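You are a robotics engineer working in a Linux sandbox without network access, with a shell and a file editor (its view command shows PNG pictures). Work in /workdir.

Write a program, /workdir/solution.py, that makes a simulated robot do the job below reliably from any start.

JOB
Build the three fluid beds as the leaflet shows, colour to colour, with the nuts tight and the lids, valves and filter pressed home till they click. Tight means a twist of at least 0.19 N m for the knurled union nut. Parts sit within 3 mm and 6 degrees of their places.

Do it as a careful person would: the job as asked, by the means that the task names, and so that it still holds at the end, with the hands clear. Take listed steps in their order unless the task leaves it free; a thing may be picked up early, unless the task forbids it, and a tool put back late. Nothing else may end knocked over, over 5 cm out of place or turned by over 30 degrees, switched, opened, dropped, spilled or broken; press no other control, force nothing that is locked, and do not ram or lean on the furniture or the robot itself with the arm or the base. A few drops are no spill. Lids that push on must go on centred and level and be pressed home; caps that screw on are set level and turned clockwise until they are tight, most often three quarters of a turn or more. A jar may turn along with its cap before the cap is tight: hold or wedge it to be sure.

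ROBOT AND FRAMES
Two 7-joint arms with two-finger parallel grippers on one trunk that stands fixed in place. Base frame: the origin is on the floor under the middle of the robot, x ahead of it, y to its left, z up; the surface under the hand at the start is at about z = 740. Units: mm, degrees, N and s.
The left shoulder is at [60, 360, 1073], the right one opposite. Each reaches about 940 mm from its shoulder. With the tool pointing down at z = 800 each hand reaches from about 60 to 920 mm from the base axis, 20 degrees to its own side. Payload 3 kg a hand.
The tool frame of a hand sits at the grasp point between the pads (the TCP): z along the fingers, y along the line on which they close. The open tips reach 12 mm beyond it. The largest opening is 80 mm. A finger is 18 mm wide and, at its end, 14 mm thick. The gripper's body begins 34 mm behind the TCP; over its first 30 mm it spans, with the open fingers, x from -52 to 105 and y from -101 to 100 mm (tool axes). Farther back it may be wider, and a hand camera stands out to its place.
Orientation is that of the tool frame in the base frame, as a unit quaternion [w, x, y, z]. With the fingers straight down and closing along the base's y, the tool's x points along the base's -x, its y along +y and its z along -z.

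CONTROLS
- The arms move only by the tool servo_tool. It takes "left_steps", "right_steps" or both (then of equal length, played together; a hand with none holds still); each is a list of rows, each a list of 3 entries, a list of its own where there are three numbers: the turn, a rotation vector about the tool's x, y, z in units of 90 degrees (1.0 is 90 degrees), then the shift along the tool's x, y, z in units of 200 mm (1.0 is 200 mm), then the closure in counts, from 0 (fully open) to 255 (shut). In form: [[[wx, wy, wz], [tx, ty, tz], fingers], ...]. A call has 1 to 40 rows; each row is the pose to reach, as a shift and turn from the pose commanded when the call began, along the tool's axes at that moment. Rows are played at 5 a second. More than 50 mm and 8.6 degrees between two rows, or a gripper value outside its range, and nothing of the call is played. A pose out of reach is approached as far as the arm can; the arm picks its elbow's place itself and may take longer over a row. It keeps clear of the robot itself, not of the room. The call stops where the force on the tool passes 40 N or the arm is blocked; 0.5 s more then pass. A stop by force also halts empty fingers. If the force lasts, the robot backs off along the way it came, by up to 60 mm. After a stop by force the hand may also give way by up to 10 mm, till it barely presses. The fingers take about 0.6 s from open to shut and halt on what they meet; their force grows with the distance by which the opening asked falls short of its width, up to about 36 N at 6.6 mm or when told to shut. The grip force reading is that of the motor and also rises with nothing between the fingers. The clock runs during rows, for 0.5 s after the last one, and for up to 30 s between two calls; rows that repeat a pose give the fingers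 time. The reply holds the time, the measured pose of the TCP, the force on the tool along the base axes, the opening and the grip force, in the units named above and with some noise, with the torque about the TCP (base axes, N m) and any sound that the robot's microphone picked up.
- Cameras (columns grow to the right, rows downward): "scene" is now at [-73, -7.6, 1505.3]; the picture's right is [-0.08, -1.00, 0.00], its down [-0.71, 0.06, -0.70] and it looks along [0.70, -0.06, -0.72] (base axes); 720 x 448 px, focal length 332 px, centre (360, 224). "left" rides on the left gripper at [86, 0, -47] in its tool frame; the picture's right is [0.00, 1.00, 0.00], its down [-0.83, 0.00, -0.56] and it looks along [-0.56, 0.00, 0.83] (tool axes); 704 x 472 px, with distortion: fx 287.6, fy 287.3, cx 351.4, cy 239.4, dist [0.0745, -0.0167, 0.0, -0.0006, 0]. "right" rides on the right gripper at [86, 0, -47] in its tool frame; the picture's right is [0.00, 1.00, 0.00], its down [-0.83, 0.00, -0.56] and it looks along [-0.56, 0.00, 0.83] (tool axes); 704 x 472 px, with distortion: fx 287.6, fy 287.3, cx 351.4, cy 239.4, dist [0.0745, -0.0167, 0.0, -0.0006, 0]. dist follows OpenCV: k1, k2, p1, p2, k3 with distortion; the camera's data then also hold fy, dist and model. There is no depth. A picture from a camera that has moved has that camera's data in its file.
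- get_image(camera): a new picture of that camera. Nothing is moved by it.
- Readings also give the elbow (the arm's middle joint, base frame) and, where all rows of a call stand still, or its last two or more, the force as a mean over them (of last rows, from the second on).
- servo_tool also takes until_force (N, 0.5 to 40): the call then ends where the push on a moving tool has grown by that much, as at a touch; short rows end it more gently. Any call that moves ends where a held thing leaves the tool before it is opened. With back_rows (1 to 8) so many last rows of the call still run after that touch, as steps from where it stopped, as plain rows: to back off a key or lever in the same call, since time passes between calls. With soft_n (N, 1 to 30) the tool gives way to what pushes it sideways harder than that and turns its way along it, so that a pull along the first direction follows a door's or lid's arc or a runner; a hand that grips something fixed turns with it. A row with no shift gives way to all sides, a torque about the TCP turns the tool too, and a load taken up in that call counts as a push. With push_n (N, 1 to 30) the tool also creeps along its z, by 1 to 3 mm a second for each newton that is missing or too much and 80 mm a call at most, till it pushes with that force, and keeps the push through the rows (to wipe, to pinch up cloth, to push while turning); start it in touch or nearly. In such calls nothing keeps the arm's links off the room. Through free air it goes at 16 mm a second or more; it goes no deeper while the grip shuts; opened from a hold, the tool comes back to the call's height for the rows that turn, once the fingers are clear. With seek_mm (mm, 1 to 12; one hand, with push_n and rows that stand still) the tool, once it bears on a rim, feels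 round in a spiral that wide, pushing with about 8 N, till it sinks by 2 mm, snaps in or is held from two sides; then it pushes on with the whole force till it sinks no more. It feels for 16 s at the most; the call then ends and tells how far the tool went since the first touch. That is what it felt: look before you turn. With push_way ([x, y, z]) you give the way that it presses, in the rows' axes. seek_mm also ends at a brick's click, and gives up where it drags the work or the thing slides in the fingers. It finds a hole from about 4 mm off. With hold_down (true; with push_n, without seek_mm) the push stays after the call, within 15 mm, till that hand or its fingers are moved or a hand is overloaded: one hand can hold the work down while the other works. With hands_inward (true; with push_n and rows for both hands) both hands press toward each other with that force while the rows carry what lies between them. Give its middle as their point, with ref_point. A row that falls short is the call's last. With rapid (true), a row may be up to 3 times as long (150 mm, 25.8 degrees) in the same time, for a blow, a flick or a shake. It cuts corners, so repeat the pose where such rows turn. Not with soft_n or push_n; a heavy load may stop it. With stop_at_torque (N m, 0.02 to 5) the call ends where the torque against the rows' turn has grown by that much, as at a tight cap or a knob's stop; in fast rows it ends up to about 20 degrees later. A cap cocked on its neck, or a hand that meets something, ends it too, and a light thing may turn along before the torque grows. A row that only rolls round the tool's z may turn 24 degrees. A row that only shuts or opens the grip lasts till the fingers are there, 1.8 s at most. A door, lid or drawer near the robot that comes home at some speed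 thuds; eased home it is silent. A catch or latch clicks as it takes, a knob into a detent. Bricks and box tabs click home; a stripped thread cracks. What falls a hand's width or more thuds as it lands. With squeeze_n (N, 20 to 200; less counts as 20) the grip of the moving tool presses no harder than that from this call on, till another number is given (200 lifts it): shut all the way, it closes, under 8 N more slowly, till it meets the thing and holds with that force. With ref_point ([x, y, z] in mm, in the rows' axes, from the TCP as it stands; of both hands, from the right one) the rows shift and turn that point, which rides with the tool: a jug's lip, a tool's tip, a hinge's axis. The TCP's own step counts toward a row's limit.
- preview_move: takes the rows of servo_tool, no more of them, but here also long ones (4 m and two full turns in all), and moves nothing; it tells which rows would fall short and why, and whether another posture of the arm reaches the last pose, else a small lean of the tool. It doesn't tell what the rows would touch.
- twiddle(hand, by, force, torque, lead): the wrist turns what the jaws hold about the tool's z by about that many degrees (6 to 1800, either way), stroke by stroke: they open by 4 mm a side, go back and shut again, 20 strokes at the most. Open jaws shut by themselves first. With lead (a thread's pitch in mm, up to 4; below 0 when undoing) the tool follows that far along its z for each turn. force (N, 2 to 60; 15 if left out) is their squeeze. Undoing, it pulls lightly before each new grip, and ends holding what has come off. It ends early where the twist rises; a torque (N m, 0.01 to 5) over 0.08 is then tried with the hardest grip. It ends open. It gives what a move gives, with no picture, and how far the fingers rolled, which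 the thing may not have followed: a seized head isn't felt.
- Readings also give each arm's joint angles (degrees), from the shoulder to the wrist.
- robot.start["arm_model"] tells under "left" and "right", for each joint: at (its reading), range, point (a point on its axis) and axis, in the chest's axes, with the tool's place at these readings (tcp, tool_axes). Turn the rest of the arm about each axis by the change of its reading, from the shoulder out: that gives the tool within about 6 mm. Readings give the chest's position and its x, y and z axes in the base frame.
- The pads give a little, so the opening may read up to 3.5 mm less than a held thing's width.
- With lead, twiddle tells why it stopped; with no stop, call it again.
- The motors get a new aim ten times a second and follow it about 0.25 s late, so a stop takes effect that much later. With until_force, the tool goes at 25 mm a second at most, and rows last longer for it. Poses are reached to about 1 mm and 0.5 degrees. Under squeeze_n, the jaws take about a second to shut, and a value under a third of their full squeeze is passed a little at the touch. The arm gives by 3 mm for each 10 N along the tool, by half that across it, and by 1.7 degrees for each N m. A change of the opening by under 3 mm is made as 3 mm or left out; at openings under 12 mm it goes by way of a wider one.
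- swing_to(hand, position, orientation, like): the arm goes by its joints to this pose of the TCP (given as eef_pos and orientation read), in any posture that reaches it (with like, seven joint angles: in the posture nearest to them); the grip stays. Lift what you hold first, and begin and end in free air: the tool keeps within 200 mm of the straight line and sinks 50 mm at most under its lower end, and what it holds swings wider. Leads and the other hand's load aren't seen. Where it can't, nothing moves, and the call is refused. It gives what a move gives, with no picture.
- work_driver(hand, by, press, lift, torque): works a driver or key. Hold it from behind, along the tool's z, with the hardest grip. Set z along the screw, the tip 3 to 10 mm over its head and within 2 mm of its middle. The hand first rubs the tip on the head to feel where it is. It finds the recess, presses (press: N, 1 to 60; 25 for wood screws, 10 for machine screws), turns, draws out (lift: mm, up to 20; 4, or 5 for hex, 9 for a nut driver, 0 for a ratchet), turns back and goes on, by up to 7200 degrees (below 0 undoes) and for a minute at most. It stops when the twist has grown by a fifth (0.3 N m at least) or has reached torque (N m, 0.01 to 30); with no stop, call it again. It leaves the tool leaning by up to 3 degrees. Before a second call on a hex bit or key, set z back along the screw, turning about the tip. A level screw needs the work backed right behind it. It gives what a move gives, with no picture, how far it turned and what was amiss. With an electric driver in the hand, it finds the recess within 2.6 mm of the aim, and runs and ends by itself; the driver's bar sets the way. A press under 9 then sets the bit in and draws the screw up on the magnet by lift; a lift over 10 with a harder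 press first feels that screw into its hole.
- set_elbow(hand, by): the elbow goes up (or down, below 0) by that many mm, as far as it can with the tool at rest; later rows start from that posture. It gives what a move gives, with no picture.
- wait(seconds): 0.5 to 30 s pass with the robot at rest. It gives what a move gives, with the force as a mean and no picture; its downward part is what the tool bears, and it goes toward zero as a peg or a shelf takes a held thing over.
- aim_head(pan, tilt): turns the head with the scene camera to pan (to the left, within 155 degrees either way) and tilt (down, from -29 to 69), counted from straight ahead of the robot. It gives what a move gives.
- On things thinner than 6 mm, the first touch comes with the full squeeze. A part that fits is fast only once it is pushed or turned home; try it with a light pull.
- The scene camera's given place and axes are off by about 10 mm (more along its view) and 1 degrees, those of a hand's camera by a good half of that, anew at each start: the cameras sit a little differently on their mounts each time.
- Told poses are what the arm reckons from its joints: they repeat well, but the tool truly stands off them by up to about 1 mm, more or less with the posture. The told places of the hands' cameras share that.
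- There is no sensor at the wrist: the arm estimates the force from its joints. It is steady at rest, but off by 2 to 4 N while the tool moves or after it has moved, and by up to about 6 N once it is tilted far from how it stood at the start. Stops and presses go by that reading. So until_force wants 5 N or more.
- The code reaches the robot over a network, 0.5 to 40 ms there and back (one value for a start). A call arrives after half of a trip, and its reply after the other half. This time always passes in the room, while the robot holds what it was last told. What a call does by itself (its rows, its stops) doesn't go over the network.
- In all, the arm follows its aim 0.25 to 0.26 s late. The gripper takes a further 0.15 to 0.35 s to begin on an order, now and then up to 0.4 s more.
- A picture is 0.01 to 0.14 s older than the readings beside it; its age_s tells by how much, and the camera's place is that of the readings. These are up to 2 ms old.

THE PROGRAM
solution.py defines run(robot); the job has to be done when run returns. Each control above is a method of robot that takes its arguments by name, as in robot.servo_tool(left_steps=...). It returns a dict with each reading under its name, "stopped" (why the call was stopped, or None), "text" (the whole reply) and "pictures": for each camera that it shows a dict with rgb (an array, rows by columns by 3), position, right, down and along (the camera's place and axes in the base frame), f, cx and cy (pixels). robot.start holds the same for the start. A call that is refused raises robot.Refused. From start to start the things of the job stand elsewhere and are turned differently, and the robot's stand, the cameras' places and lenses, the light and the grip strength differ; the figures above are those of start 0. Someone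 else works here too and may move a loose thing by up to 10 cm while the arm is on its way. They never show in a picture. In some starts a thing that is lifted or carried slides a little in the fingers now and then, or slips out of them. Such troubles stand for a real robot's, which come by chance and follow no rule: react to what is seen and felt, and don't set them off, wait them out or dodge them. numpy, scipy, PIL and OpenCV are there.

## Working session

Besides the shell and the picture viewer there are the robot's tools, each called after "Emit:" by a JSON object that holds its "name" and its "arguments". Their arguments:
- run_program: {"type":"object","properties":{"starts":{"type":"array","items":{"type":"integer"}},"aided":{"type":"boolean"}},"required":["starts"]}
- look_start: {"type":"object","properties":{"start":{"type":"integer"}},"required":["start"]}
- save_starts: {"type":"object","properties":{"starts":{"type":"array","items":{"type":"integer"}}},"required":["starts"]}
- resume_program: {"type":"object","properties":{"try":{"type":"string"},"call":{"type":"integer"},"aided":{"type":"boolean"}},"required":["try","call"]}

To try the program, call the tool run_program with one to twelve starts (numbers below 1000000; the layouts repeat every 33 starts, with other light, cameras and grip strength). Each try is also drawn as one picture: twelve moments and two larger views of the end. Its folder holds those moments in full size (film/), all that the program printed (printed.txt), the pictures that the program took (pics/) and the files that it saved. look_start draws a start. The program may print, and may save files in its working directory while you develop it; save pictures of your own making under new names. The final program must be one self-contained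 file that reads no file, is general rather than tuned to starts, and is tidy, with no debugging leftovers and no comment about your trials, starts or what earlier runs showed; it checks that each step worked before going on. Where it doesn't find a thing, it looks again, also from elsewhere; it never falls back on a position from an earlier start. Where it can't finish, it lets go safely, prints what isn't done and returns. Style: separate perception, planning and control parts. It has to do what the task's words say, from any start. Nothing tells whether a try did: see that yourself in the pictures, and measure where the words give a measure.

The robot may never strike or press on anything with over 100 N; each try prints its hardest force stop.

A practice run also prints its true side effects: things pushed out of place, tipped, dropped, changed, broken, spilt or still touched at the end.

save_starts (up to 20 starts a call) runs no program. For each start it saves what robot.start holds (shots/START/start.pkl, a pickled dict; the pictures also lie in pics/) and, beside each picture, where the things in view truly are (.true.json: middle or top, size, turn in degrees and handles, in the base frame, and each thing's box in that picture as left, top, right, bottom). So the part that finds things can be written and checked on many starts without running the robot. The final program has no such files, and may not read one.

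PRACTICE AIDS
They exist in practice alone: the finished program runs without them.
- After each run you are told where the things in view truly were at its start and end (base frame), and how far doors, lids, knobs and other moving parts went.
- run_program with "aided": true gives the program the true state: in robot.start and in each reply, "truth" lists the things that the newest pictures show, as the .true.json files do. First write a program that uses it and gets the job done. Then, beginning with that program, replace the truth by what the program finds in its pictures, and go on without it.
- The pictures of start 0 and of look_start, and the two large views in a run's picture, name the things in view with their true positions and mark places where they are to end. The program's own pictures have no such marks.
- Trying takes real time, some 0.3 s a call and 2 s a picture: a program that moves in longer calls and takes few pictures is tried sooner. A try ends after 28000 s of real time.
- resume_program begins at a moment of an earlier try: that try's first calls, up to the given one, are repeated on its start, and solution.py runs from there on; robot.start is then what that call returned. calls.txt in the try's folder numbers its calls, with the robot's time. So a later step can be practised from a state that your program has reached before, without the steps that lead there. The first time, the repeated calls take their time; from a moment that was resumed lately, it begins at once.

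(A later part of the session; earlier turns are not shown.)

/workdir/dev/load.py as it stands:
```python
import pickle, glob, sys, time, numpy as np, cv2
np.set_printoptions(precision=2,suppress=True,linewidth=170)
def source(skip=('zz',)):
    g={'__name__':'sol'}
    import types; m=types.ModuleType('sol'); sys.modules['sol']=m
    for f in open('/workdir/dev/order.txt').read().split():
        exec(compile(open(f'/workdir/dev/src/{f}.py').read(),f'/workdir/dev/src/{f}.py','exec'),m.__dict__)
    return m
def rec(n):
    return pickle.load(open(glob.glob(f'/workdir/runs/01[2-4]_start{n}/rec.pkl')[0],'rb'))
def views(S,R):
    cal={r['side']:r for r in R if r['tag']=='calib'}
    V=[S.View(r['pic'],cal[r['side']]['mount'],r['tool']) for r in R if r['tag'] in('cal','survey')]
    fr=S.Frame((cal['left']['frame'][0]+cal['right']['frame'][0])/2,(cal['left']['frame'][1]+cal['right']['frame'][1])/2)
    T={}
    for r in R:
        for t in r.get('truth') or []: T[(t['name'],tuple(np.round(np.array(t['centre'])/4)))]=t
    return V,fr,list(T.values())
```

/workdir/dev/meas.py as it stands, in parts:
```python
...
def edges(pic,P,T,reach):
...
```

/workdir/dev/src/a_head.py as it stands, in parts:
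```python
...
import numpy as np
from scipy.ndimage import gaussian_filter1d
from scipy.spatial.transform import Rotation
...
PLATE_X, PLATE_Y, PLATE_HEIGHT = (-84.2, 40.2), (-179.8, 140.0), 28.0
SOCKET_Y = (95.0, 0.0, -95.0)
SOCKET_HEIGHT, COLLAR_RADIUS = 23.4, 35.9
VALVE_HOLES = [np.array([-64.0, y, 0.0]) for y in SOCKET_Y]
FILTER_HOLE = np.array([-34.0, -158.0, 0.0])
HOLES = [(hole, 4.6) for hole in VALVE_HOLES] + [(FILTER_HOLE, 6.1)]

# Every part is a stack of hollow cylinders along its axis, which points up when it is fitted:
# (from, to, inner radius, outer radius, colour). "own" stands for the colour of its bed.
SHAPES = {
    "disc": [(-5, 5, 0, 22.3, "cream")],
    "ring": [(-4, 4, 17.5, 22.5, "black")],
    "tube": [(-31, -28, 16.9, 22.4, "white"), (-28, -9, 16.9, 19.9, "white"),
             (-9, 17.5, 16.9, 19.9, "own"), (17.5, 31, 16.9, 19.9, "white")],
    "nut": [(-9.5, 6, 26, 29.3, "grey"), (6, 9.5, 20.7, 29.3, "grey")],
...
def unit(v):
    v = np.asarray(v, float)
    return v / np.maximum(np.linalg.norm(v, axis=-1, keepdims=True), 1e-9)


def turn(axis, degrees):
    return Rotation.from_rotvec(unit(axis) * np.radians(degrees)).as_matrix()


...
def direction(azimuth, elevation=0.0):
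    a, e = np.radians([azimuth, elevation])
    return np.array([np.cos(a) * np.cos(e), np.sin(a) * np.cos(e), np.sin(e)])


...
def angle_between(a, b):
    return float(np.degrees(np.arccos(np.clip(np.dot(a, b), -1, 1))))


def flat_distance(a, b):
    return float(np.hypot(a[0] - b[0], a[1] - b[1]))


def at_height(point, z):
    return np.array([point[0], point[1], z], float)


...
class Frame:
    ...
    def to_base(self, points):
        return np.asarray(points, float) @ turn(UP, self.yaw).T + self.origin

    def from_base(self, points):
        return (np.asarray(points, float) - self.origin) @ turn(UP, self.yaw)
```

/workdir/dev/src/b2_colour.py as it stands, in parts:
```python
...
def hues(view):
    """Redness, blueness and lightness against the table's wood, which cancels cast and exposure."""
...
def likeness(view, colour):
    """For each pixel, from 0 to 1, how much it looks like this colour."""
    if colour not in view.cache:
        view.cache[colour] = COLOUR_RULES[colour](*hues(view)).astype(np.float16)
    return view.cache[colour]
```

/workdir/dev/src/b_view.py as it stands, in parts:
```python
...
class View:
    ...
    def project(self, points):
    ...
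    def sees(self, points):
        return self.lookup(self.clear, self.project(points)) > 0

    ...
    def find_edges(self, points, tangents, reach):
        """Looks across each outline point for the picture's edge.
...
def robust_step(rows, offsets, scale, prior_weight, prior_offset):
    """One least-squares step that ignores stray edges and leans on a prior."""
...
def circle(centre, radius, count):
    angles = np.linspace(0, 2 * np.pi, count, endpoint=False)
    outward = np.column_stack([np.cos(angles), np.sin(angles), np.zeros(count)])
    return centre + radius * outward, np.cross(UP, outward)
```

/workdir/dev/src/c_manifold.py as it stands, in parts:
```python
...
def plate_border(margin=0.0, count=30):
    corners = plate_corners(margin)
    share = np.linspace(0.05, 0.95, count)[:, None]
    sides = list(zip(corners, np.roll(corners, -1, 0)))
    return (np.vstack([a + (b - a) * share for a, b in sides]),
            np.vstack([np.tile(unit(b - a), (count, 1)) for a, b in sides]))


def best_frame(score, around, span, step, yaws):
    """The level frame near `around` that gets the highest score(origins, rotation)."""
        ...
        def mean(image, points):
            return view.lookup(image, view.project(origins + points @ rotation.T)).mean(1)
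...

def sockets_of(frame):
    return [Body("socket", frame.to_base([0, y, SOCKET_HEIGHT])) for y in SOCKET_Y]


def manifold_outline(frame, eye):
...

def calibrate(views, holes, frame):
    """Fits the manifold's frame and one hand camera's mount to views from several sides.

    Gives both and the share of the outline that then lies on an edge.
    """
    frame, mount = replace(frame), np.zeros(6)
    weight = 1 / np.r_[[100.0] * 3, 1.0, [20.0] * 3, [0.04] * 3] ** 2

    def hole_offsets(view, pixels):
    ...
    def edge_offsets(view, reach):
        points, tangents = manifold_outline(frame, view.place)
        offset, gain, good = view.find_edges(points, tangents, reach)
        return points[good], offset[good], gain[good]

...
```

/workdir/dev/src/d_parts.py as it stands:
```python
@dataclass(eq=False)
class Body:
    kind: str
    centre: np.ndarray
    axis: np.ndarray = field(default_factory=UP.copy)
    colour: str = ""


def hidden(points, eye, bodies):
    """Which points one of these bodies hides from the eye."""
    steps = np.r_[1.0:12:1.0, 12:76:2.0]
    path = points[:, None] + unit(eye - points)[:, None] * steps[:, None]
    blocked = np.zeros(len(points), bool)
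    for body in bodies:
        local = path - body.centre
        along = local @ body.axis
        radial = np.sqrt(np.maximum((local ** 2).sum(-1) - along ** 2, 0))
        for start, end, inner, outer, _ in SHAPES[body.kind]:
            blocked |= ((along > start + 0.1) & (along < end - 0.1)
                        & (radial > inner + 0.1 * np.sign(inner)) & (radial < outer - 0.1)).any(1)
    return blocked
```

View /tmp/m.png

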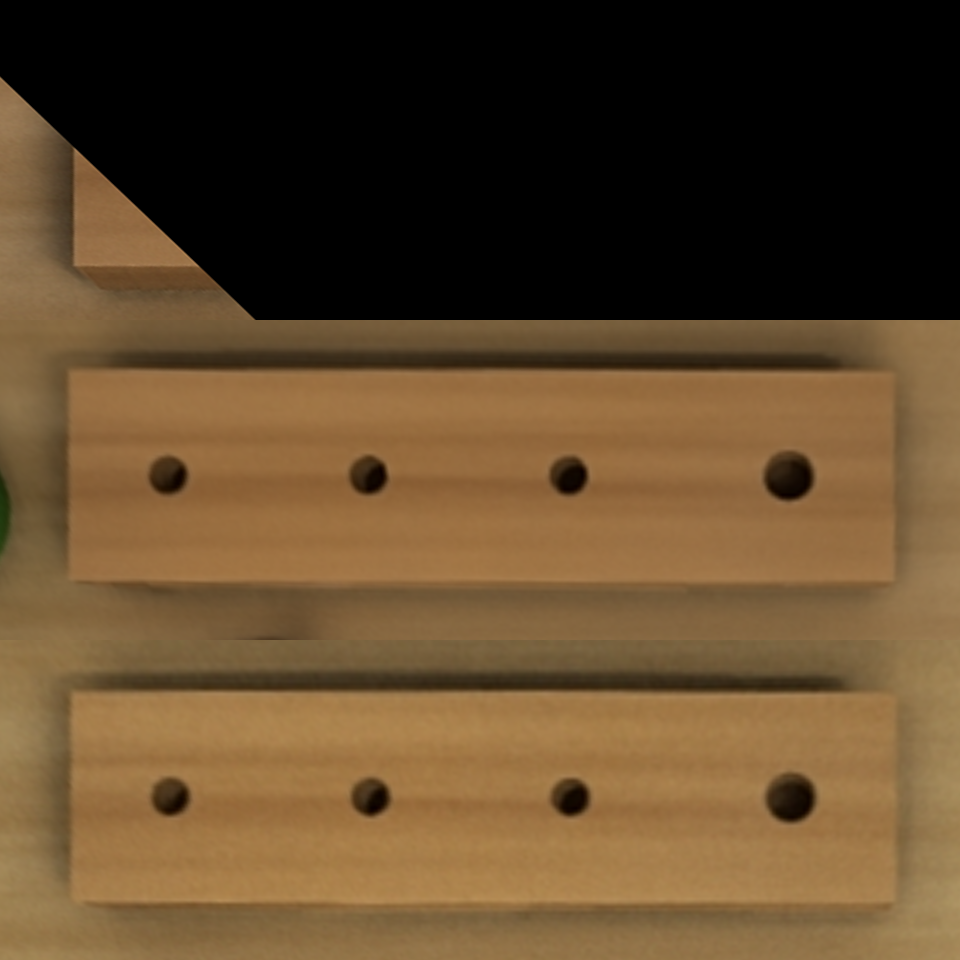

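```bash
cd /workdir/dev && git init -q . 2>/dev/null; cd src && mv c_manifold.py d_manifold.py && mv e_reach.py f_reach.py && mv g_arm.py h_arm.py && rm d_parts.py && python - <<'EOF'
import re
s=open('a_head.py').read()
s=s.replace('''HOLES = [(hole, 4.6) for hole in VALVE_HOLES] + [(FILTER_HOLE, 6.1)]
''','''HOLES = [(hole, 4.6) for hole in VALVE_HOLES] + [(FILTER_HOLE, 6.1)]

# The wooden valve rack; its frame lies in the middle of its top.
RACK_X, RACK_Y, RACK_HEIGHT = (-26.5, 26.5), (-103.0, 103.0), 18.0
RACK_HOLE_Y = (77.5, 27.5, -22.5, -77.5)
''')
s=s.replace('''
UP = np''','''KEY_COLOUR = {"disc": "cream", "ring": "black", "tube": "own", "nut": "grey", "lid": "own",
              "valve": "red", "filter": "blue"}
LYING_SLOPE = {"valve": 6.5, "tube": -2.4}

UP = np''')
s+='''
@dataclass(eq=False)
class Block:
    """A box on the table, with its frame on its top."""
    frame: Frame
    x: tuple
    y: tuple

    def beyond(self, points):
        """How far points lie outside it, seen from above."""
        local = self.frame.from_base(points)
        dx, dy = (np.abs(local[..., i] - np.mean(ends)) - np.ptp(ends) / 2
                  for i, ends in enumerate((self.x, self.y)))
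        return corner_distance(dx, dy)

    def distance(self, points):
        return corner_distance(self.beyond(points), points[..., 2] - self.frame.origin[2])

'''
s=s.replace('''@dataclass
class Frame''','''def corner_distance(a, b):
    """Signed distance to a solid, from the distances beyond two of its faces that meet squarely."""
    return np.hypot(np.maximum(a, 0), np.maximum(b, 0)) + np.minimum(np.maximum(a, b), 0)


@dataclass
class Frame''')
s=s.replace('''turn(UP, self.yaw)


@dataclass(eq''','''turn(UP, self.yaw)

@dataclass(eq''').replace('\n\n\n\n','\n\n\n')
open('a_head.py','w').write(s)
EOF
cat > c_body.py <<'EOF'
@dataclass(eq=False)
class Body:
    """A part and its pose."""
    kind: str
    centre: np.ndarray
    axis: np.ndarray = field(default_factory=UP.copy)
    colour: str = ""

    def __str__(self):
        return f"{self.colour} {self.kind}".strip()

    @property
    def layers(self):
        return SHAPES[self.kind]

    @property
    def radius(self):
        return max(layer[3] for layer in self.layers)

    @property
    def tilt(self):
        return angle_between(self.axis, UP)

    @property
    def top(self):
        return self.centre[2] + self.extent(UP)

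    @property
    def foot(self):
        return self.centre[2] - self.extent(-UP)

    def paint(self, colour):
        return self.colour if colour == "own" else colour

    def extent(self, way):
        """How far it reaches from its centre in this direction."""
        along = float(way @ self.axis)
        across = np.sqrt(max(1 - along ** 2, 0))
        return max(max(start * along, end * along) + outer * across for start, end, _, outer, _ in self.layers)

    def resting_on(self, floor):
        return replace(self, centre=at_height(self.centre, floor + self.extent(-UP)))

    def across(self):
        first = unit(np.cross(self.axis, np.eye(3)[np.abs(self.axis).argmin()]))
        return first, np.cross(self.axis, first)

    def distance(self, points):
        """Signed distance of points to the part, with its bore taken as filled."""
        local = points - self.centre
        along = local @ self.axis
        radial = np.sqrt(np.maximum((local ** 2).sum(-1) - along ** 2, 0))
        return np.min([corner_distance(radial - outer, np.maximum(start - along, along - end))
                       for start, end, _, outer, _ in self.layers], 0)

    def hits(self, eye, rays):
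        """For each ray, how far it goes to the part (inf if it misses) and the layer met (-1 in the bore)."""
        local = eye - self.centre
        height, climb = local @ self.axis, rays @ self.axis + 1e-9
        square = np.maximum(1 - climb ** 2, 1e-9)
        nearest = (height * climb - rays @ local) / square
        miss = local @ local - height ** 2 - square * nearest ** 2
        depth, layer = np.full(climb.shape, np.inf), np.full(climb.shape, -1)
        for index, (start, end, inner, outer, _) in enumerate(self.layers):
            ends = (start - height) / climb, (end - height) / climb
            wall, bore = (np.sqrt(np.maximum(r ** 2 - miss, 0) / square) for r in (outer - 0.05, inner))
            enter = np.maximum(np.minimum(*ends), nearest - wall)
            in_bore = np.abs(enter - nearest) < bore
            enter = np.where(in_bore, nearest + bore, enter)
            first = (enter < np.minimum(np.maximum(*ends), nearest + wall)) & (enter < depth)
            depth, layer = np.where(first, enter, depth), np.where(first, np.where(in_bore, -1, index), layer)
        return depth, layer

    def hides(self, points, eye):
        return self.hits(eye, unit(points - eye))[0] < np.linalg.norm(points - eye, axis=-1) - 0.8

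    def outline(self, eye, spacing=2.0):
        """Points on the edges that show from the eye, and the edges' directions there."""
        u, v = self.across()
        rims = {(s, layer[3]) for layer in self.layers for s in layer[:2]}
        rims |= {(self.layers[0][0], self.layers[0][2]), (self.layers[-1][1], self.layers[-1][2])}
        points, tangents = [], []
        for along, radius in sorted(rims):
            angles = np.linspace(0, 2 * np.pi, int(2 * np.pi * radius / spacing), endpoint=False)[:, None]
            outward = np.cos(angles) * u + np.sin(angles) * v
            points.append(self.centre + along * self.axis + radius * outward)
            tangents.append(np.cross(self.axis, outward))
        sideways = np.cross(self.axis, eye - self.centre)
        away = np.linalg.norm(sideways)
        for start, end, _, radius, _ in self.layers:
            if away > radius + 1:
                share = radius / away
                spine = self.centre + np.arange(start + 0.7, end - 0.5, spacing)[:, None] * self.axis
                for side in (1, -1):
                    outward = side * np.sqrt(1 - share ** 2) * sideways + share * np.cross(sideways, self.axis)
                    points.append(spine + share * outward)
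                    tangents.append(np.tile(self.axis, (len(spine), 1)))
        points, tangents = np.vstack(points), np.vstack(tangents)
        shown = ~self.hides(points, eye)
        return points[shown], tangents[shown]
EOF
python - <<'EOF'
s=open('d_manifold.py').read()
a=s.index('def sockets_of'); b=s.index('def calibrate')
s=s[:a]+'''class Manifold:
    """The plate with its sockets and whatever has been fitted, as one arm reckons its place."""

    def __init__(self, frame, fitted=()):
        self.frame = frame
        self.plate = Block(frame, PLATE_X, PLATE_Y)
        self.table = frame.origin[2] - PLATE_HEIGHT
        sockets = [Body("socket", np.array([0, y, SOCKET_HEIGHT])) for y in SOCKET_Y]
        self.bodies = [replace(body, centre=frame.to_base(body.centre)) for body in sockets + list(fitted)
                       if body.kind not in ("disc", "ring")]

    def distance(self, points):
        return np.min([solid.distance(points) for solid in [self.plate] + self.bodies], 0)

    def hides(self, points, eye):
        below = self.frame.origin[2] - points[..., 2:]
        rise = (eye - points) * below / np.maximum(eye[2] - points[..., 2:], below + 1e-3)
        hidden = (below[..., 0] > 0.5) & (np.minimum(self.plate.beyond(points + rise),
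                                                     self.plate.beyond(points + rise / 2)) < 1)
        for body in self.bodies:
            near = unit(points - eye) @ unit(body.centre - eye) > np.cos(45 / np.linalg.norm(body.centre - eye))
            hidden[near] |= body.hides(points[near], eye)
        return hidden

    def outline(self, eye):
        curves = [circle(centre, radius, 20) for centre, radius in HOLES] + [plate_border()]
        for y in SOCKET_Y:
            curves += [circle(np.array([0, y, 0]), COLLAR_RADIUS, 40)]
            curves += [circle(np.array([0, y, SOCKET_HEIGHT]), r, 40) for r in SHAPES["socket"][0][2:4]]
        points = self.frame.to_base(np.vstack([c[0] for c in curves]))
        tangents = np.vstack([c[1] for c in curves]) @ turn(UP, self.frame.yaw).T
        shown = ~self.hides(points, eye)
        return points[shown], tangents[shown]


'''+s[b:]
s=s.replace('manifold_outline(frame, view.place)','Manifold(frame).outline(view.place)')
open('d_manifold.py','w').write(s)
EOF
cat > e_parts.py <<'EOF'
# ======================================================================================
# Perception: the parts and what else is on the table
# ======================================================================================

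class Map:
    """A patch of the table seen from above."""

    def __init__(self, low, high, cell):
        self.low, self.cell = np.array(low[:2], float), cell
        xs, ys = (np.arange(low[i], high[i], cell) for i in range(2))
        self.points = np.stack(np.broadcast_arrays(xs[:, None], ys[None], 0.0), -1)

    def lookup(self, image, points):
        i, j = (np.clip(np.rint((points[..., k] - self.low[k]) / self.cell).astype(int), 0, image.shape[k] - 1)
                for k in range(2))
        return image[i, j]

    def blend(self, views, heights, images_of, manifold):
        """Means of several images of each view over a surface, in favour of near and steep views."""
        points = self.points + np.multiply.outer(heights, UP)
        total, weights = 0.0, 1e-3
        for view in views:
            pixels, sight = view.project(points), view.place - points
            seen = view.lookup(view.clear, pixels) > 0
            seen[seen] = ~manifold.hides(points[seen], view.place)
            weight = seen * (300 * sight[..., 2] / (sight ** 2).sum(-1)) ** 3
            total = total + weight * np.array([view.lookup(image, pixels) for image in images_of(view)])
            weights = weights + weight
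        return (total / weights).astype(np.float32)


def unhidden(view, points, screens):
    return view.sees(points) & ~np.any([screen.hides(points, view.place) for screen in screens], 0)


def colour_match(view, body, screens, shifts=np.zeros((1, 3))):
    """How well the part's colours fill its shape and end at its outline, for each shift of it.

    Also gives the share of the part that shows.
    """
    sight = unit(body.centre - view.place)
    u, v = Body("", body.centre, sight).across()
    steps = np.linspace(-1, 1, 37) * (max(body.extent(way) for way in (u, v, -u, -v)) + 5)
    rays = unit(body.centre - view.place + steps[:, None, None] * u + steps[None, :, None] * v)
    depth, layer = body.hits(view.place, rays)
    solid = np.isfinite(depth)
    points = view.place + rays * np.where(solid, depth, np.linalg.norm(body.centre - view.place))[..., None]
    shown, pixels = unhidden(view, points, screens), view.project(points)
    halo = shown & ~solid & (cv2.dilate(solid.astype(np.uint8), np.ones((5, 5), np.uint8)) > 0)
    moves = (view.project(body.centre + shifts) - view.project(body.centre))[:, None]
    total, weights = np.zeros(len(shifts)), 1e-9
    for colour in {entry[4] for entry in body.layers}:
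        patch = shown & np.isin(layer, [i for i, entry in enumerate(body.layers) if entry[4] == colour])
        if patch.any() and halo.any():
            image, weight = likeness(view, body.paint(colour)), np.sqrt(patch.sum())
            inside, outside = (view.lookup(image, pixels[area] + moves).mean(1, dtype=float)
                               for area in (patch, halo))
            total, weights = total + weight * (inside - outside), weights + weight
    return total / weights, float((shown & solid).sum() / max(solid.sum(), 1))


def mean_match(views, body, screens, shifts=np.zeros((1, 3))):
    matches, shares = zip(*(colour_match(view, body, screens, shifts) for view in views))
    return np.dot(shares, matches) / max(sum(shares), 0.3)


def fit_body(views, body, screens, slack=(20.0, 0.3, 0.5), reaches=(5, 3, 2, 2)):
    """Lays a part's outline on the pictures' edges.

    `slack` is how far it may be off sideways, in height and in tilt. Gives the fitted part and
    the share of its outline that lies on an edge.
    """
    start = body
    weight = 1 / np.r_[slack[0], slack[0], slack[1], np.radians([slack[2]] * 2)] ** 2
    for reach in reaches:
        rows, offsets, count, pivots = [], [], 0, np.array(body.across())
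        for view in views:
            points, tangents = body.outline(view.place, 1.2 if body.radius < 15 else 2.5)
            shown = unhidden(view, points, screens)
            if shown.any():
                offset, gain, good = view.find_edges(points[shown], tangents[shown], reach)
                rows.append(np.column_stack([gain, np.cross(points[shown] - body.centre, gain) @ pivots.T])[good])
                offsets.append(offset[good])
                count += shown.sum()
        if count < 15:
            return body, 0.0
        rows, offsets = np.vstack(rows), np.concatenate(offsets)
        step = robust_step(rows, offsets, 0.3 * reach, weight,
                           np.r_[start.centre - body.centre, pivots @ np.cross(body.axis, start.axis)])
        body = replace(body, centre=body.centre + step[:3],
                       axis=Rotation.from_rotvec(step[3:] @ pivots).apply(body.axis))
    return body, float((np.abs(offsets - rows @ step) < 1.0).sum() / count)


def resting_axes(kind):
    """The ways in which a part can lie still on a level top."""
    lying = [direction(azimuth, LYING_SLOPE.get(kind, 0.0)) for azimuth in range(0, 360, 20)]
    return {"disc": [UP], "ring": [UP], "valve": lying + [-UP], "filter": lying}.get(kind, [UP, -UP] + lying)


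def key_offset(kind):
    """Where along its axis a part shows its key colour."""
    return float(np.mean([layer[:2] for layer in SHAPES[kind] if layer[4] == KEY_COLOUR[kind]]))


def best_views(views, point, manifold, count):
    """The nearest views that show the place round this point."""
    probes = circle(point, 18, 8)[0]

    def worth(view):
        sight = view.place - point
        return unhidden(view, probes, [manifold]).mean() ** 2 * sight[2] / (sight @ sight)

    return sorted((view for view in views if worth(view) > 0), key=worth, reverse=True)[:count]


def colour_spots(patch, image, kind):
    """Places where a blended colour map looks like this kind of part, the likeliest first."""
    inner, outer = {"ring": (16, 23), "nut": (20, 30), "valve": (0, 8), "filter": (0, 18)}.get(kind, (0, 22))
    steps = np.arange(-18, 19) * patch.cell
    radial = np.hypot(steps[:, None], steps[None])
    core = (radial >= inner) & (radial <= outer)
    around = ~core & (radial < outer + 8)
    response = cv2.filter2D(image, -1, core / core.sum() - (0.8 if kind != "tube" else 0) * around / around.sum())
    peaks = np.argwhere((response >= maximum_filter(response, 13)) & (response > 0.1))
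    return [patch.points[i, j] for i, j in sorted(peaks, key=lambda ij: -response[tuple(ij)])]


def examine(views, kind, colour, spot, floor, manifold):
    """The pose of a part that best explains a spot of colour, and its merit from 0 to 1."""
    views = best_views(views, at_height(spot, floor + 8), manifold, 3)
    if not views:
        return None, 0.0
    shifts = np.array([[x, y, 0.0] for x in range(-12, 13, 2) for y in range(-12, 13, 2)])
    guesses = []
    for axis in resting_axes(kind):
        body = Body(kind, spot - key_offset(kind) * axis, axis, colour).resting_on(floor)
        match = mean_match(views, body, [manifold], shifts)
        guesses.append((match.max(), replace(body, centre=body.centre + shifts[match.argmax()])))
    results = []
    for match, body in sorted(guesses, key=lambda guess: -guess[0])[:2]:
        body, on_edges = fit_body(views, body, [manifold], (20.0, 1.0, 3.0 if body.radius > 15 else 15.0))
        results.append((body, float(np.sqrt(on_edges * max(mean_match(views, body, [manifold])[0], 0)))))
    return max(results, key=lambda result: result[1])


def find_rack(views, patch, manifold):
    """The valve rack, told from the table's wood by its row of holes; None if it isn't there."""
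    wood, light = patch.blend(views, manifold.table + RACK_HEIGHT,
                              lambda view: (likeness(view, "wood"), hues(view)[2]), manifold)
    rim = cv2.circle(np.zeros((11, 11), np.uint8), (5, 5), round(10 / patch.cell), 1)
    holes = np.clip(cv2.erode(light, rim) - light, 0, 1) * cv2.erode(wood, rim)
    holes = cv2.GaussianBlur(holes, (0, 0), 1.0)
    pattern = np.array([[0, y, 0] for y in RACK_HOLE_Y])

    def score(origins, rotation):
        return np.sort(patch.lookup(holes, origins + pattern @ rotation.T))[:, :3].mean(1)

    frame = Frame(at_height(manifold.frame.origin, manifold.table + RACK_HEIGHT), manifold.frame.yaw)
    for span, step, yaws in (((300, 450), 3, np.arange(-90, 90, 3)), ((5, 5), 0.5, np.arange(-3, 3.1, 0.5))):
        frame, merit = best_frame(score, frame.origin, span, step, frame.yaw + yaws)
    return Block(frame, RACK_X, RACK_Y) if merit > 0.15 else None
EOF
sed -i 's/from scipy.ndimage import gaussian_filter1d/from scipy.ndimage import distance_transform_edt, gaussian_filter1d, maximum_filter/' a_head.py
cd .. && echo "a_head c_body b_view b2_colour d_manifold e_parts f_reach h_arm" > order.txt
cat > t_det.py <<'EOF'
from load import *
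S=source()
NAME={'disc':'porous disc','ring':'sealing ring','tube':'powder tube','nut':'knurled union nut','lid':'dust lid','valve':'needle valve','filter':'air filter'}
for n in map(int,sys.argv[1:]):
    V,fr,T=views(S,rec(n)); M=S.Manifold(fr); t0=time.time()
    patch=S.Map(fr.origin+[-360,-560,0],fr.origin+[380,530,0],2.5)
    rack=S.find_rack(V,patch,M); print('start',n,'rack',rack and rack.frame,[ (t['centre'],t['yaw']) for t in T if t['name']=='valve holder'],round(time.time()-t0,1))
    for kind in NAME:
        cols=S.BED_COLOURS if S.KEY_COLOUR[kind]=='own' else ['']
        h={'tube':35,'nut':17,'lid':13,'filter':15}.get(kind,9)
        ims=patch.blend(V,M.table+h,lambda v:[S.likeness(v,c or S.KEY_COLOUR[kind]) for c in cols],M)
        for c,im in zip(cols,ims):
            im=im*(M.plate.beyond(patch.points)>0)
            out=[]
            for sp in S.colour_spots(patch,im,kind)[:3 if c or kind=='filter' else 6]:
                b,m=S.examine(V,kind,c,sp,M.table,M)
                if b is None: continue
                e=min([b.centre-t['centre'] for t in T if t['name']==NAME[kind]],key=np.linalg.norm)
                out.append(f"{m:.2f}"+(f"*{np.linalg.norm(e):.1f}/t{b.tilt:.0f}" if np.linalg.norm(e)<15 else ''))
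            print('  ',kind,c,' '.join(out))
    print(round(time.time()-t0,1))
EOF
python t_det.py 0 1 3
```

```text
start 0 rack None [([810.0, -103.0, 749.0], -90.0)] 1.5
   disc  0.83*2.1/t1 0.82*2.2/t0 0.78*1.3/t1 0.32 0.37 0.35
   ring  0.70*1.5/t1 0.70*1.7/t1 0.57*2.4/t2 0.33 0.26 0.48
   tube purple 0.30 0.27 0.23
   tube green 0.29 0.28 0.79*1.2/t0
   tube orange 0.33 0.22 0.77*1.5/t0
   nut  0.72*1.2/t1 0.84*0.4/t1 0.86*1.0/t1 0.32 0.37 0.35
   lid purple 0.85*1.2/t4 0.34 0.22
   lid green 0.84*1.6/t0 0.42 0.28
   lid orange 0.85*2.2/t0 0.37 0.34
   valve  0.81*1.9/t84 0.84*1.2/t86 0.74*2.7/t67 0.19 0.18 0.20
   filter  0.37*10.2/t90 0.39*7.2/t90 0.20
15.0
start 1 rack None [([766.0, -103.0, 749.0], -91.0)] 1.3
   disc  0.86*1.8/t1 0.85*2.1/t1 0.83*1.0/t1 0.34 0.31 0.36
   ring  0.74*2.7/t2 0.68*2.2/t2 0.74*1.9/t2 0.27 0.34 0.18
   tube purple 0.36 0.38 0.21
   tube green 0.33 0.33 0.64*1.6/t0
   tube orange 0.34 0.24 0.64*1.2/t0
   nut  0.77*1.5/t1 0.70*0.7/t0 0.74*1.7/t2 0.29 0.36 0.33
   lid purple 0.87*0.8/t1 0.37 0.30
   lid green 0.82*0.4/t3 0.24 0.39
   lid orange 0.88*1.4/t5 0.29 0.24
   valve  0.76*1.0/t83 0.83*1.5/t86 0.72*2.9/t85 0.20 0.18 0.19
   filter  0.36*10.5/t88 0.37*5.3/t90 0.31
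16.6
start 3 rack None [([760.0, -103.0, 749.0], -90.0)] 1.5
   disc  0.86*1.1/t0 0.86*0.5/t1 0.84*0.5/t1 0.33 0.35 0.34
   ring  0.78*1.5/t1 0.76*1.3/t3 0.67*1.7/t1 0.28 0.27 0.22
   tube purple 0.29 0.30 0.78*0.3/t0
   tube green 0.29 0.26 0.67*1.6/t1
   tube orange 0.34 0.19 0.63*0.8/t0
   nut  0.86*1.2/t1 0.87*1.0/t1 0.86*0.7/t1 0.41 0.30 0.33
   lid purple 0.88*0.9/t2 0.32 0.30
   lid green 0.88*1.9/t1 0.42 0.30
   lid orange 0.88*1.0/t4 0.30 0.31
   valve  0.80*2.3/t83 0.81*1.4/t85 0.84*0.3/t84 0.16 0.17 0.17
   filter  0.81*1.0/t90 0.30*11.0/t91 0.16
15.5
```

```bash
cd /workdir/dev && ls src && cat > /tmp/t.py <<'EOF'
import sys; sys.path.insert(0,'/workdir/dev')
from load import *
S=source()
ims=[]
for n in [0,1]:
    V,fr,T=views(S,rec(n)); M=S.Manifold(fr)
    patch=S.Map(fr.origin+[-360,-560,0],fr.origin+[380,530,0],2.5)
    wood, light = patch.blend(V, M.table + 18, lambda view: (S.likeness(view, "wood"), S.hues(view)[2]), M)
    blue,=patch.blend(V, M.table + 15, lambda view: (S.likeness(view, "blue"),), M)
    ims.append(np.hstack([np.clip(a,0,1)[::-1,::-1] for a in (wood,light/2+.8,blue)]))
cv2.imwrite('/tmp/m.png',cv2.resize(np.vstack(ims)*255,None,fx=1.4,fy=1.4))
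EOF
rm -f /tmp/m.png; python /tmp/t.py
```

```text
a_head.py
b2_colour.py
b_view.py
c_body.py
d_manifold.py
e_parts.py
f_reach.py
h_arm.py[ WARN:0@3.175] global loadsave.cpp:1063 imwrite_ Unsupported depth image for selected encoder is fallbacked to CV_8U.
```

View /tmp/m.png

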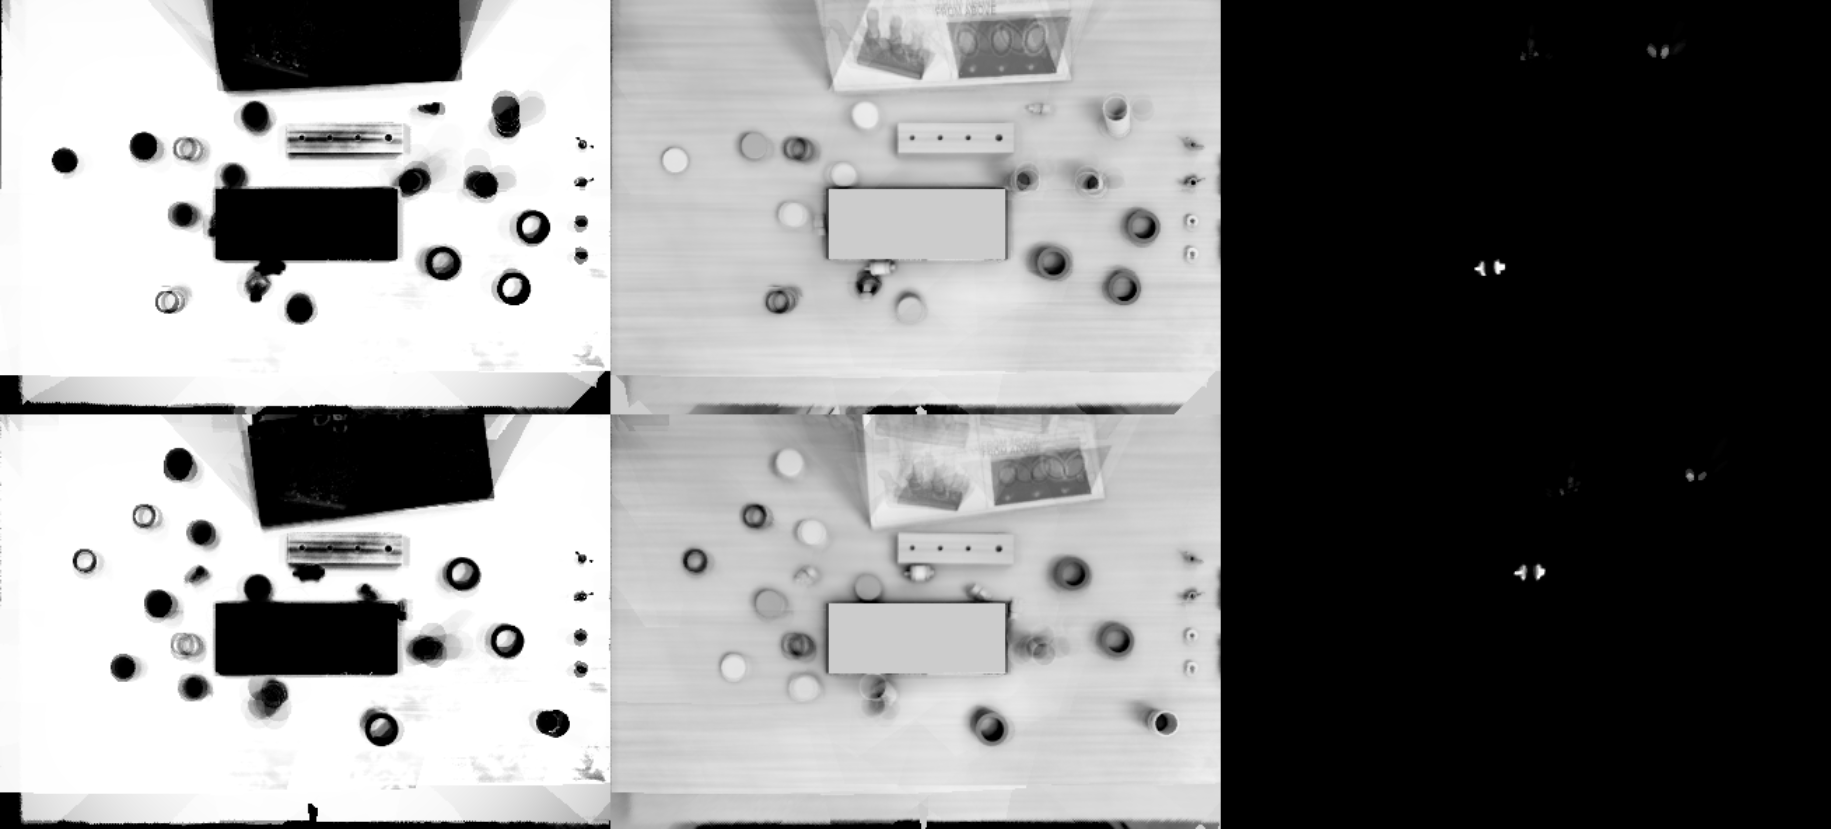

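```bash
cd /workdir/dev && python - <<'EOF'
s=open('src/e_parts.py').read()
a=s.index('def colour_spots'); b=s.index('def examine')
s=s[:a]+'''def colour_spots(patch, image, kind):
    """Places where a blended colour map looks like this kind of part, the likeliest first."""
    _, inner, outer, contrast = SPOTS[kind]
    steps = np.arange(-18, 19) * patch.cell
    radial = np.hypot(steps[:, None], steps[None])
    core = (radial >= inner) & (radial <= outer)
    around = ~core & (radial < outer + 8)
    response = cv2.filter2D(image, -1, core / core.sum() - contrast * around / around.sum())
    response = cv2.GaussianBlur(response, (0, 0), 0.5 if contrast else 3.0)
    peaks = np.argwhere((response >= maximum_filter(response, 13)) & (response > 0.05))
    return [patch.points[i, j] for i, j in sorted(peaks, key=lambda ij: -response[tuple(ij)])]


'''+s[b:]
s=s.replace('''class Map:''','''# How a part shows in a map of its key colour: height, inner and outer radius, weight of the surround.
SPOTS = {"lid": (13, 0, 22, 0.8), "tube": (33, 0, 22, 0), "nut": (17, 20, 30, 0.8), "disc": (9, 0, 22, 0.8),
         "filter": (15, 0, 28, 0), "valve": (10, 0, 8, 0.8), "ring": (6, 16, 23, 0.8)}
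FAIR_MERIT, SURE_MERIT = 0.5, 0.65


class Map:''')
s=s.replace('''    wood, light = patch.blend(views, manifold.table + RACK_HEIGHT,
                              lambda view: (likeness(view, "wood"), hues(view)[2]), manifold)''','''    _, blue, light = patch.blend(views, manifold.table + RACK_HEIGHT, hues, manifold)''')
s=s.replace('''* cv2.erode(wood, rim)''','''* (cv2.dilate(blue, rim) < 0.12)''')
s=s.replace('''def find_rack''','''def find_parts(views, patch, manifold, floor_at, wanted, known):
    """Looks for the wanted parts, counted by (kind, colour), apart from those that are known."""
    found = []

    def taken(kind, place):
        return any(flat_distance(place, other.centre) < 0.8 * other.radius + 8
                   and (other.kind == kind or "ring" not in (kind, other.kind) or other.radius > 23)
                   for other in found + known + manifold.bodies)

    for kind, colour in sorted(wanted, key=lambda name: list(SPOTS).index(name[0])):
        image, = patch.blend(views, floor_at(patch.points) + SPOTS[kind][0],
                             lambda view: [likeness(view, colour or KEY_COLOUR[kind])], manifold)
        count, fair = wanted[kind, colour], []
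        for spot in [spot for spot in colour_spots(patch, image, kind) if not taken(kind, spot)][:count + 6]:
            body, merit = examine(views, kind, colour, spot, float(floor_at(spot)), manifold)
            if merit > FAIR_MERIT:
                fair.append((merit, body))
        for _, body in sorted(fair, key=lambda entry: -entry[0]):
            if count and not taken(kind, body.centre):
                found.append(body)
                count -= 1
    return found


def find_rack''')
s+='''

class Clutter:
    """All else on the table, such as the leaflet: the space through which no view sees bare wood."""

    CELL, TALLEST = 4.0, 280.0

    def __init__(self, views, low, high, manifold, known):
        self.patch, self.table = Map(low, high, self.CELL), manifold.table
        ground = self.patch.points + self.table * UP
        bare = [cv2.morphologyEx((likeness(view, "wood") > 0.6) * view.clear, cv2.MORPH_OPEN, np.ones((7, 7)))
                for view in views]

        def empty(points):
            return np.any([view.lookup(wood, view.project(points)) & (points[..., 2] < view.place[2] - 40)
                           for view, wood in zip(views, bare)], 0)

        free = empty(ground)
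        top = np.zeros(free.shape, np.uint8)
        cv2.fillConvexPoly(top, cv2.convexHull(cv2.findNonZero(free.astype(np.uint8))), 1)
        self.to_edge = distance_transform_edt(top) * self.CELL
        covered = ~free & (self.to_edge > 20) & (np.min([solid.distance(ground) for solid in known], 0) > 8)
        covered = cv2.morphologyEx(covered.astype(np.uint8), cv2.MORPH_OPEN, np.ones((3, 3))) > 0
        levels = [covered]
        for height in np.arange(self.CELL, self.TALLEST, self.CELL):
            covered = covered.copy()
            if height % 12 == 0:
                covered[covered] = ~empty(ground[covered] + height * UP)
            levels.append(covered)
        solid = np.stack(levels + [covered & False] * 12, -1)
        solid[0, 0, 0] = True
        self.field = ((distance_transform_edt(~solid) - 1) * self.CELL).astype(np.float32)

    def distance(self, points):
        level = np.clip(np.rint((points[..., 2] - self.table) / self.CELL), 0, self.field.shape[2] - 1)
        return self.field[self.patch.index(points) + (level.astype(int),)]
'''
s=s.replace('''    def lookup(self, image, points):
        i, j = (np.clip(np.rint((points[..., k] - self.low[k]) / self.cell).astype(int), 0, image.shape[k] - 1)
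                for k in range(2))
        return image[i, j]
''','''    def index(self, points):
        cells = np.clip(np.rint((points[..., :2] - self.low) / self.cell), 0, np.array(self.points.shape[:2]) - 1)
        return cells[..., 0].astype(int), cells[..., 1].astype(int)
''').replace('patch.lookup(holes, origins + pattern @ rotation.T)','holes[patch.index(origins + pattern @ rotation.T)]')
s=s.replace('FAIR_MERIT, SURE_MERIT = 0.5, 0.65','FAIR_MERIT = 0.5')
open('src/e_parts.py','w').write(s)
EOF
cat > t_det.py <<'EOF'
from load import *
from collections import Counter
S=source()
NAME={'disc':'porous disc','ring':'sealing ring','tube':'powder tube','nut':'knurled union nut','lid':'dust lid','valve':'needle valve','filter':'air filter'}
W=Counter({(k,''):3 for k in('disc','ring','nut','valve')}); W['filter','']=1
for c in S.BED_COLOURS: W['tube',c]=1; W['lid',c]=1
ims=[]
for n in map(int,sys.argv[1:]):
    V,fr,T=views(S,rec(n)); M=S.Manifold(fr); t0=time.time()
    lo,hi=fr.origin+[-380,-660,0],fr.origin+[400,580,0]
    patch=S.Map(lo,hi,2.5)
    rack=S.find_rack(V,patch,M); t=[t for t in T if t['name']=='valve holder'][0]
    floor=lambda p: np.where(M.plate.beyond(p)<0,fr.origin[2],np.where(rack.beyond(p)<0,rack.frame.origin[2],M.table))
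    F=S.find_parts(V,patch,M,floor,W,[]); t1=time.time()
    E=[min(np.linalg.norm(b.centre-t['centre']) for t in T if t['name']==NAME[b.kind]) for b in F]
    C=S.Clutter(V,lo,hi,M,F+[M,rack])
    print(n,'rack',(rack.frame.origin-t['centre'])[:2],round(rack.frame.yaw-t['yaw']-90,1),len(F),[(str(b),round(e,1)) for b,e in zip(F,E) if e>2.8],list(W-Counter((b.kind,b.colour) for b in F)),[(str(b),round(b.tilt)) for b in F if b.radius>15 and b.tilt>8],round(t1-t0,1),round(time.time()-t1,1))
    H=(C.field<0).sum(2)*4; im=cv2.applyColorMap(np.clip(H*2,0,255).astype(np.uint8),cv2.COLORMAP_JET); im[H==0]=200; im[C.to_edge==0]=0
    g=C.patch.points+[0,0,745]
    im[np.min([s.distance(g) for s in F+[M,rack]],0)<0]=100
    ims.append(im[::-1,::-1][:195,:310])
ims+=[ims[0]*0]*(-len(ims)%4)
cv2.imwrite('/tmp/m.png',np.vstack([np.hstack(ims[i:i+4]) for i in range(0,len(ims),4)]))
EOF
rm -f /tmp/m.png; python t_det.py 0 1 3 4 5 6 7 8 9 10
```

```text
0 rack [-1.35 -0.95] -0.5 18 [] [('tube', 'green')] [] 23.4 0.8
1 rack [0.33 0.45] -0.3 19 [('purple tube', np.float64(3.8)), ('valve', np.float64(2.9))] [] [] 22.1 0.8
3 rack [-0.14 -0.6 ] -0.5 19 [] [] [] 24.5 0.7
4 rack [-1.15  0.39] -0.9 19 [] [] [] 24.0 0.8
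5 rack [-1.76  0.2 ] -0.6 18 [] [('tube', 'green')] [] 22.1 0.8
6 rack [-0.51 -0.25] -0.7 19 [] [] [] 23.1 0.9
7 rack [-0.59 -0.85] -0.6 19 [] [] [] 22.7 0.8
8 rack [-0.89  0.08] -0.9 19 [] [] [] 22.4 0.7
9 rack [-0.91 -0.03] -1.4 19 [] [] [] 24.1 0.8
10 rack [-1.85  0.49] -0.5 19 [] [] [] 24.1 0.9
```

View /tmp/m.png

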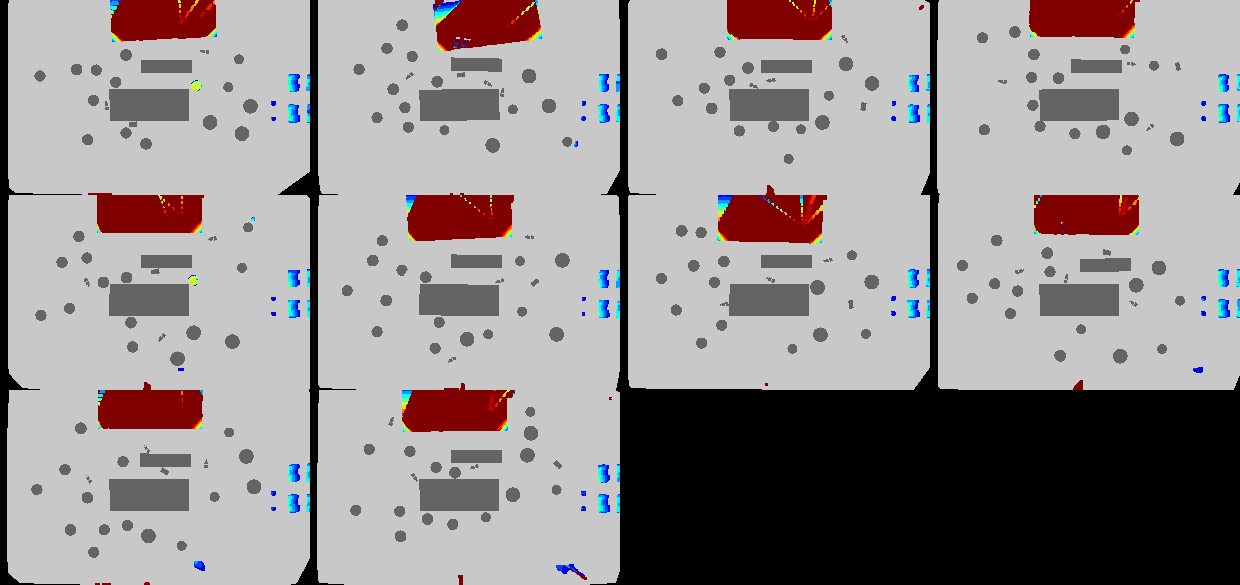

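```bash
cd /workdir/dev && python - <<'EOF'
s=open('src/e_parts.py').read()
s=s.replace('''SPOTS = {"lid": (13, 0, 22, 0.8), "tube": (33, 0, 22, 0), "nut": (17, 20, 30, 0.8), "disc": (9, 0, 22, 0.8),
         "filter": (15, 0, 28, 0), "valve": (10, 0, 8, 0.8), "ring": (6, 16, 23, 0.8)}''','''SPOTS = {"lid": (15, 0, 22, 0.8), "tube": (33, 0, 22, 0), "nut": (15, 20, 30, 0.8), "disc": (7, 0, 22, 0.8),
         "filter": (15, 0, 28, 0), "valve": (7, 0, 8, 0.8), "ring": (7, 16, 23, 0.8)}''')
a=s.index('    for kind, colour in sorted(wanted'); b=s.index('def find_rack')
s=s[:a]+'''    maps = {}
    for height in {SPOTS[kind][0] for kind, _ in wanted}:
        names = [(kind, colour) for kind, colour in wanted if SPOTS[kind][0] == height]
        maps.update(zip(names, patch.blend(
            views, floor_at(patch.points) + height,
            lambda view: [likeness(view, colour or KEY_COLOUR[kind]) for kind, colour in names], manifold)))
    for kind, colour in sorted(wanted, key=lambda name: list(SPOTS).index(name[0])):
        count, fair = wanted[kind, colour], []
        spots = [spot for spot in colour_spots(patch, maps[kind, colour], kind) if not taken(kind, spot)]
        for spot in spots[:count + 8]:
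            floors = set(floor_at(circle(spot, 15, 8)[0]))
            body, merit = max((examine(views, kind, colour, spot, floor, manifold) for floor in floors),
                              key=lambda result: result[1])
            if merit > FAIR_MERIT and all(flat_distance(body.centre, b.centre) > 12 for b, _ in fair):
                fair.append((body, merit))
            if sum(merit > SURE_MERIT for _, merit in fair) >= count:
                break
        fair = [body for body, _ in sorted(fair, key=lambda result: -result[1]) if not taken(kind, body.centre)]
        found += fair[:count]
    return found


def find_rack(views, manifold):
    """The valve rack, told from the table's wood by its row of holes; None if it isn't there."""
    frame = Frame(at_height(manifold.frame.origin, manifold.table + RACK_HEIGHT), manifold.frame.yaw)
    pattern = np.array([[0, y, 0] for y in RACK_HOLE_Y])
    for span, cell, yaws in ((360, 2.5, np.arange(-90, 90, 3)), (5, 0.5, np.arange(-3, 3.1, 0.25))):
        patch = Map(frame.origin - span - 90, frame.origin + span + 90, max(cell, 1.0))
        _, blue, light = patch.blend(views, frame.origin[2], hues, manifold)
        size = round(10 / patch.cell)
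        rim = cv2.circle(np.zeros((2 * size + 1,) * 2, np.uint8), (size, size), size, 1)
        holes = np.clip(cv2.erode(light, rim) - light, 0, 0.5) * (cv2.dilate(blue, rim) < 0.12)
        holes = cv2.GaussianBlur(holes, (0, 0), 3 / patch.cell)

        def score(origins, rotation):
            return holes[patch.index(origins + pattern @ rotation.T)].mean(1)

        frame, merit = best_frame(score, frame.origin, (span, span), cell, frame.yaw + yaws)
    return Block(frame, RACK_X, RACK_Y) if merit > 0.15 else None


class Clutter:
    """All else on the table, such as the leaflet: the space through which no view sees bare wood."""

    CELL, TALLEST = 4.0, 280.0

    def __init__(self, views, low, high, table, known):
        self.patch, self.table = Map(low, high, self.CELL), table
        self.ground = self.patch.points + table * UP
        free = self._empty(views, self.ground).astype(np.uint8)
        top = cv2.fillConvexPoly(np.zeros_like(free), cv2.convexHull(cv2.findNonZero(free)), 1)
        self.to_edge = distance_transform_edt(np.pad(top, 1))[1:-1, 1:-1] * self.CELL
        unknown = np.min([solid.distance(self.ground) for solid in known], 0) > 8
        covered = binary_opening((free == 0) & unknown & (self.to_edge > 40), np.ones((2, 2)))
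        self.heights = covered * self.TALLEST
        self.carve(views)

    @staticmethod
    def _empty(views, points):
        for view in views:
            if "bare" not in view.cache:
                wood = cv2.erode((likeness(view, "wood") > 0.4) * view.clear, np.ones((7, 7)))
                view.cache["bare"] = cv2.dilate(wood, np.ones((5, 5))) > 0
        return np.any([view.lookup(view.cache["bare"], view.project(points)) & (points[..., 2] < view.place[2] - 40)
                       for view in views], 0)

    def carve(self, views):
        """Takes away what these views show to be empty."""
        for height in np.arange(0, self.TALLEST, 12):
            taller = self.heights > height
            self.heights[taller] = np.where(self._empty(views, self.ground[taller] + height * UP),
                                            height, self.heights[taller])
        solid = self.heights[..., None] > np.arange(0, self.TALLEST + 50, self.CELL)
        solid[0, 0, 0] = True
        self.field = ((distance_transform_edt(~solid) - 1) * self.CELL).astype(np.float32)

    def distance(self, points):
        level = np.clip(np.rint((points[..., 2] - self.table) / self.CELL), 0, self.field.shape[2] - 1)
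        return self.field[self.patch.index(points) + (level.astype(int),)]
'''
s=s.replace('FAIR_MERIT = 0.5','FAIR_MERIT, SURE_MERIT = 0.5, 0.62')
open('src/e_parts.py','w').write(s)
s=open('src/a_head.py').read().replace('import distance_transform_edt','import binary_opening, distance_transform_edt'); open('src/a_head.py','w').write(s)
s=open('t_det.py').read().replace('find_rack(V,patch,M)','find_rack(V,M)').replace('lo,hi,M,F','lo,hi,M.table,F').replace('Map(lo,hi,2.5)','Map(lo,hi,3)'); open('t_det.py','w').write(s)
EOF
rm -f /tmp/m.png; python t_det.py 0 1 3 4 5 6 7 8 9 10
```

```text
0 rack [-0.85 -0.45] -0.2 19 [] [] [] 12.5 0.9
1 rack [-0.17  0.95] -0.0 19 [('purple tube', np.float64(3.0)), ('valve', np.float64(3.0))] [] [] 10.6 0.9
3 rack [ 0.36 -0.1 ] -0.2 19 [] [] [] 9.6 0.7
4 rack [-1.15  1.89] -0.2 19 [] [] [] 10.1 0.8
5 rack [-1.26  0.7 ] -0.3 18 [('valve', np.float64(3.0))] [('tube', 'green')] [] 10.5 0.8
6 rack [-0.51  0.25] -0.2 19 [] [] [] 9.3 0.8
7 rack [-0.09 -0.35] -0.3 19 [] [] [] 10.6 0.8
8 rack [-0.89  0.58] -0.7 19 [] [] [] 11.1 0.8
9 rack [0.09 0.47] -0.9 19 [] [] [] 9.6 0.8
10 rack [-1.35  0.99] -0.2 19 [] [] [] 9.8 0.8
```

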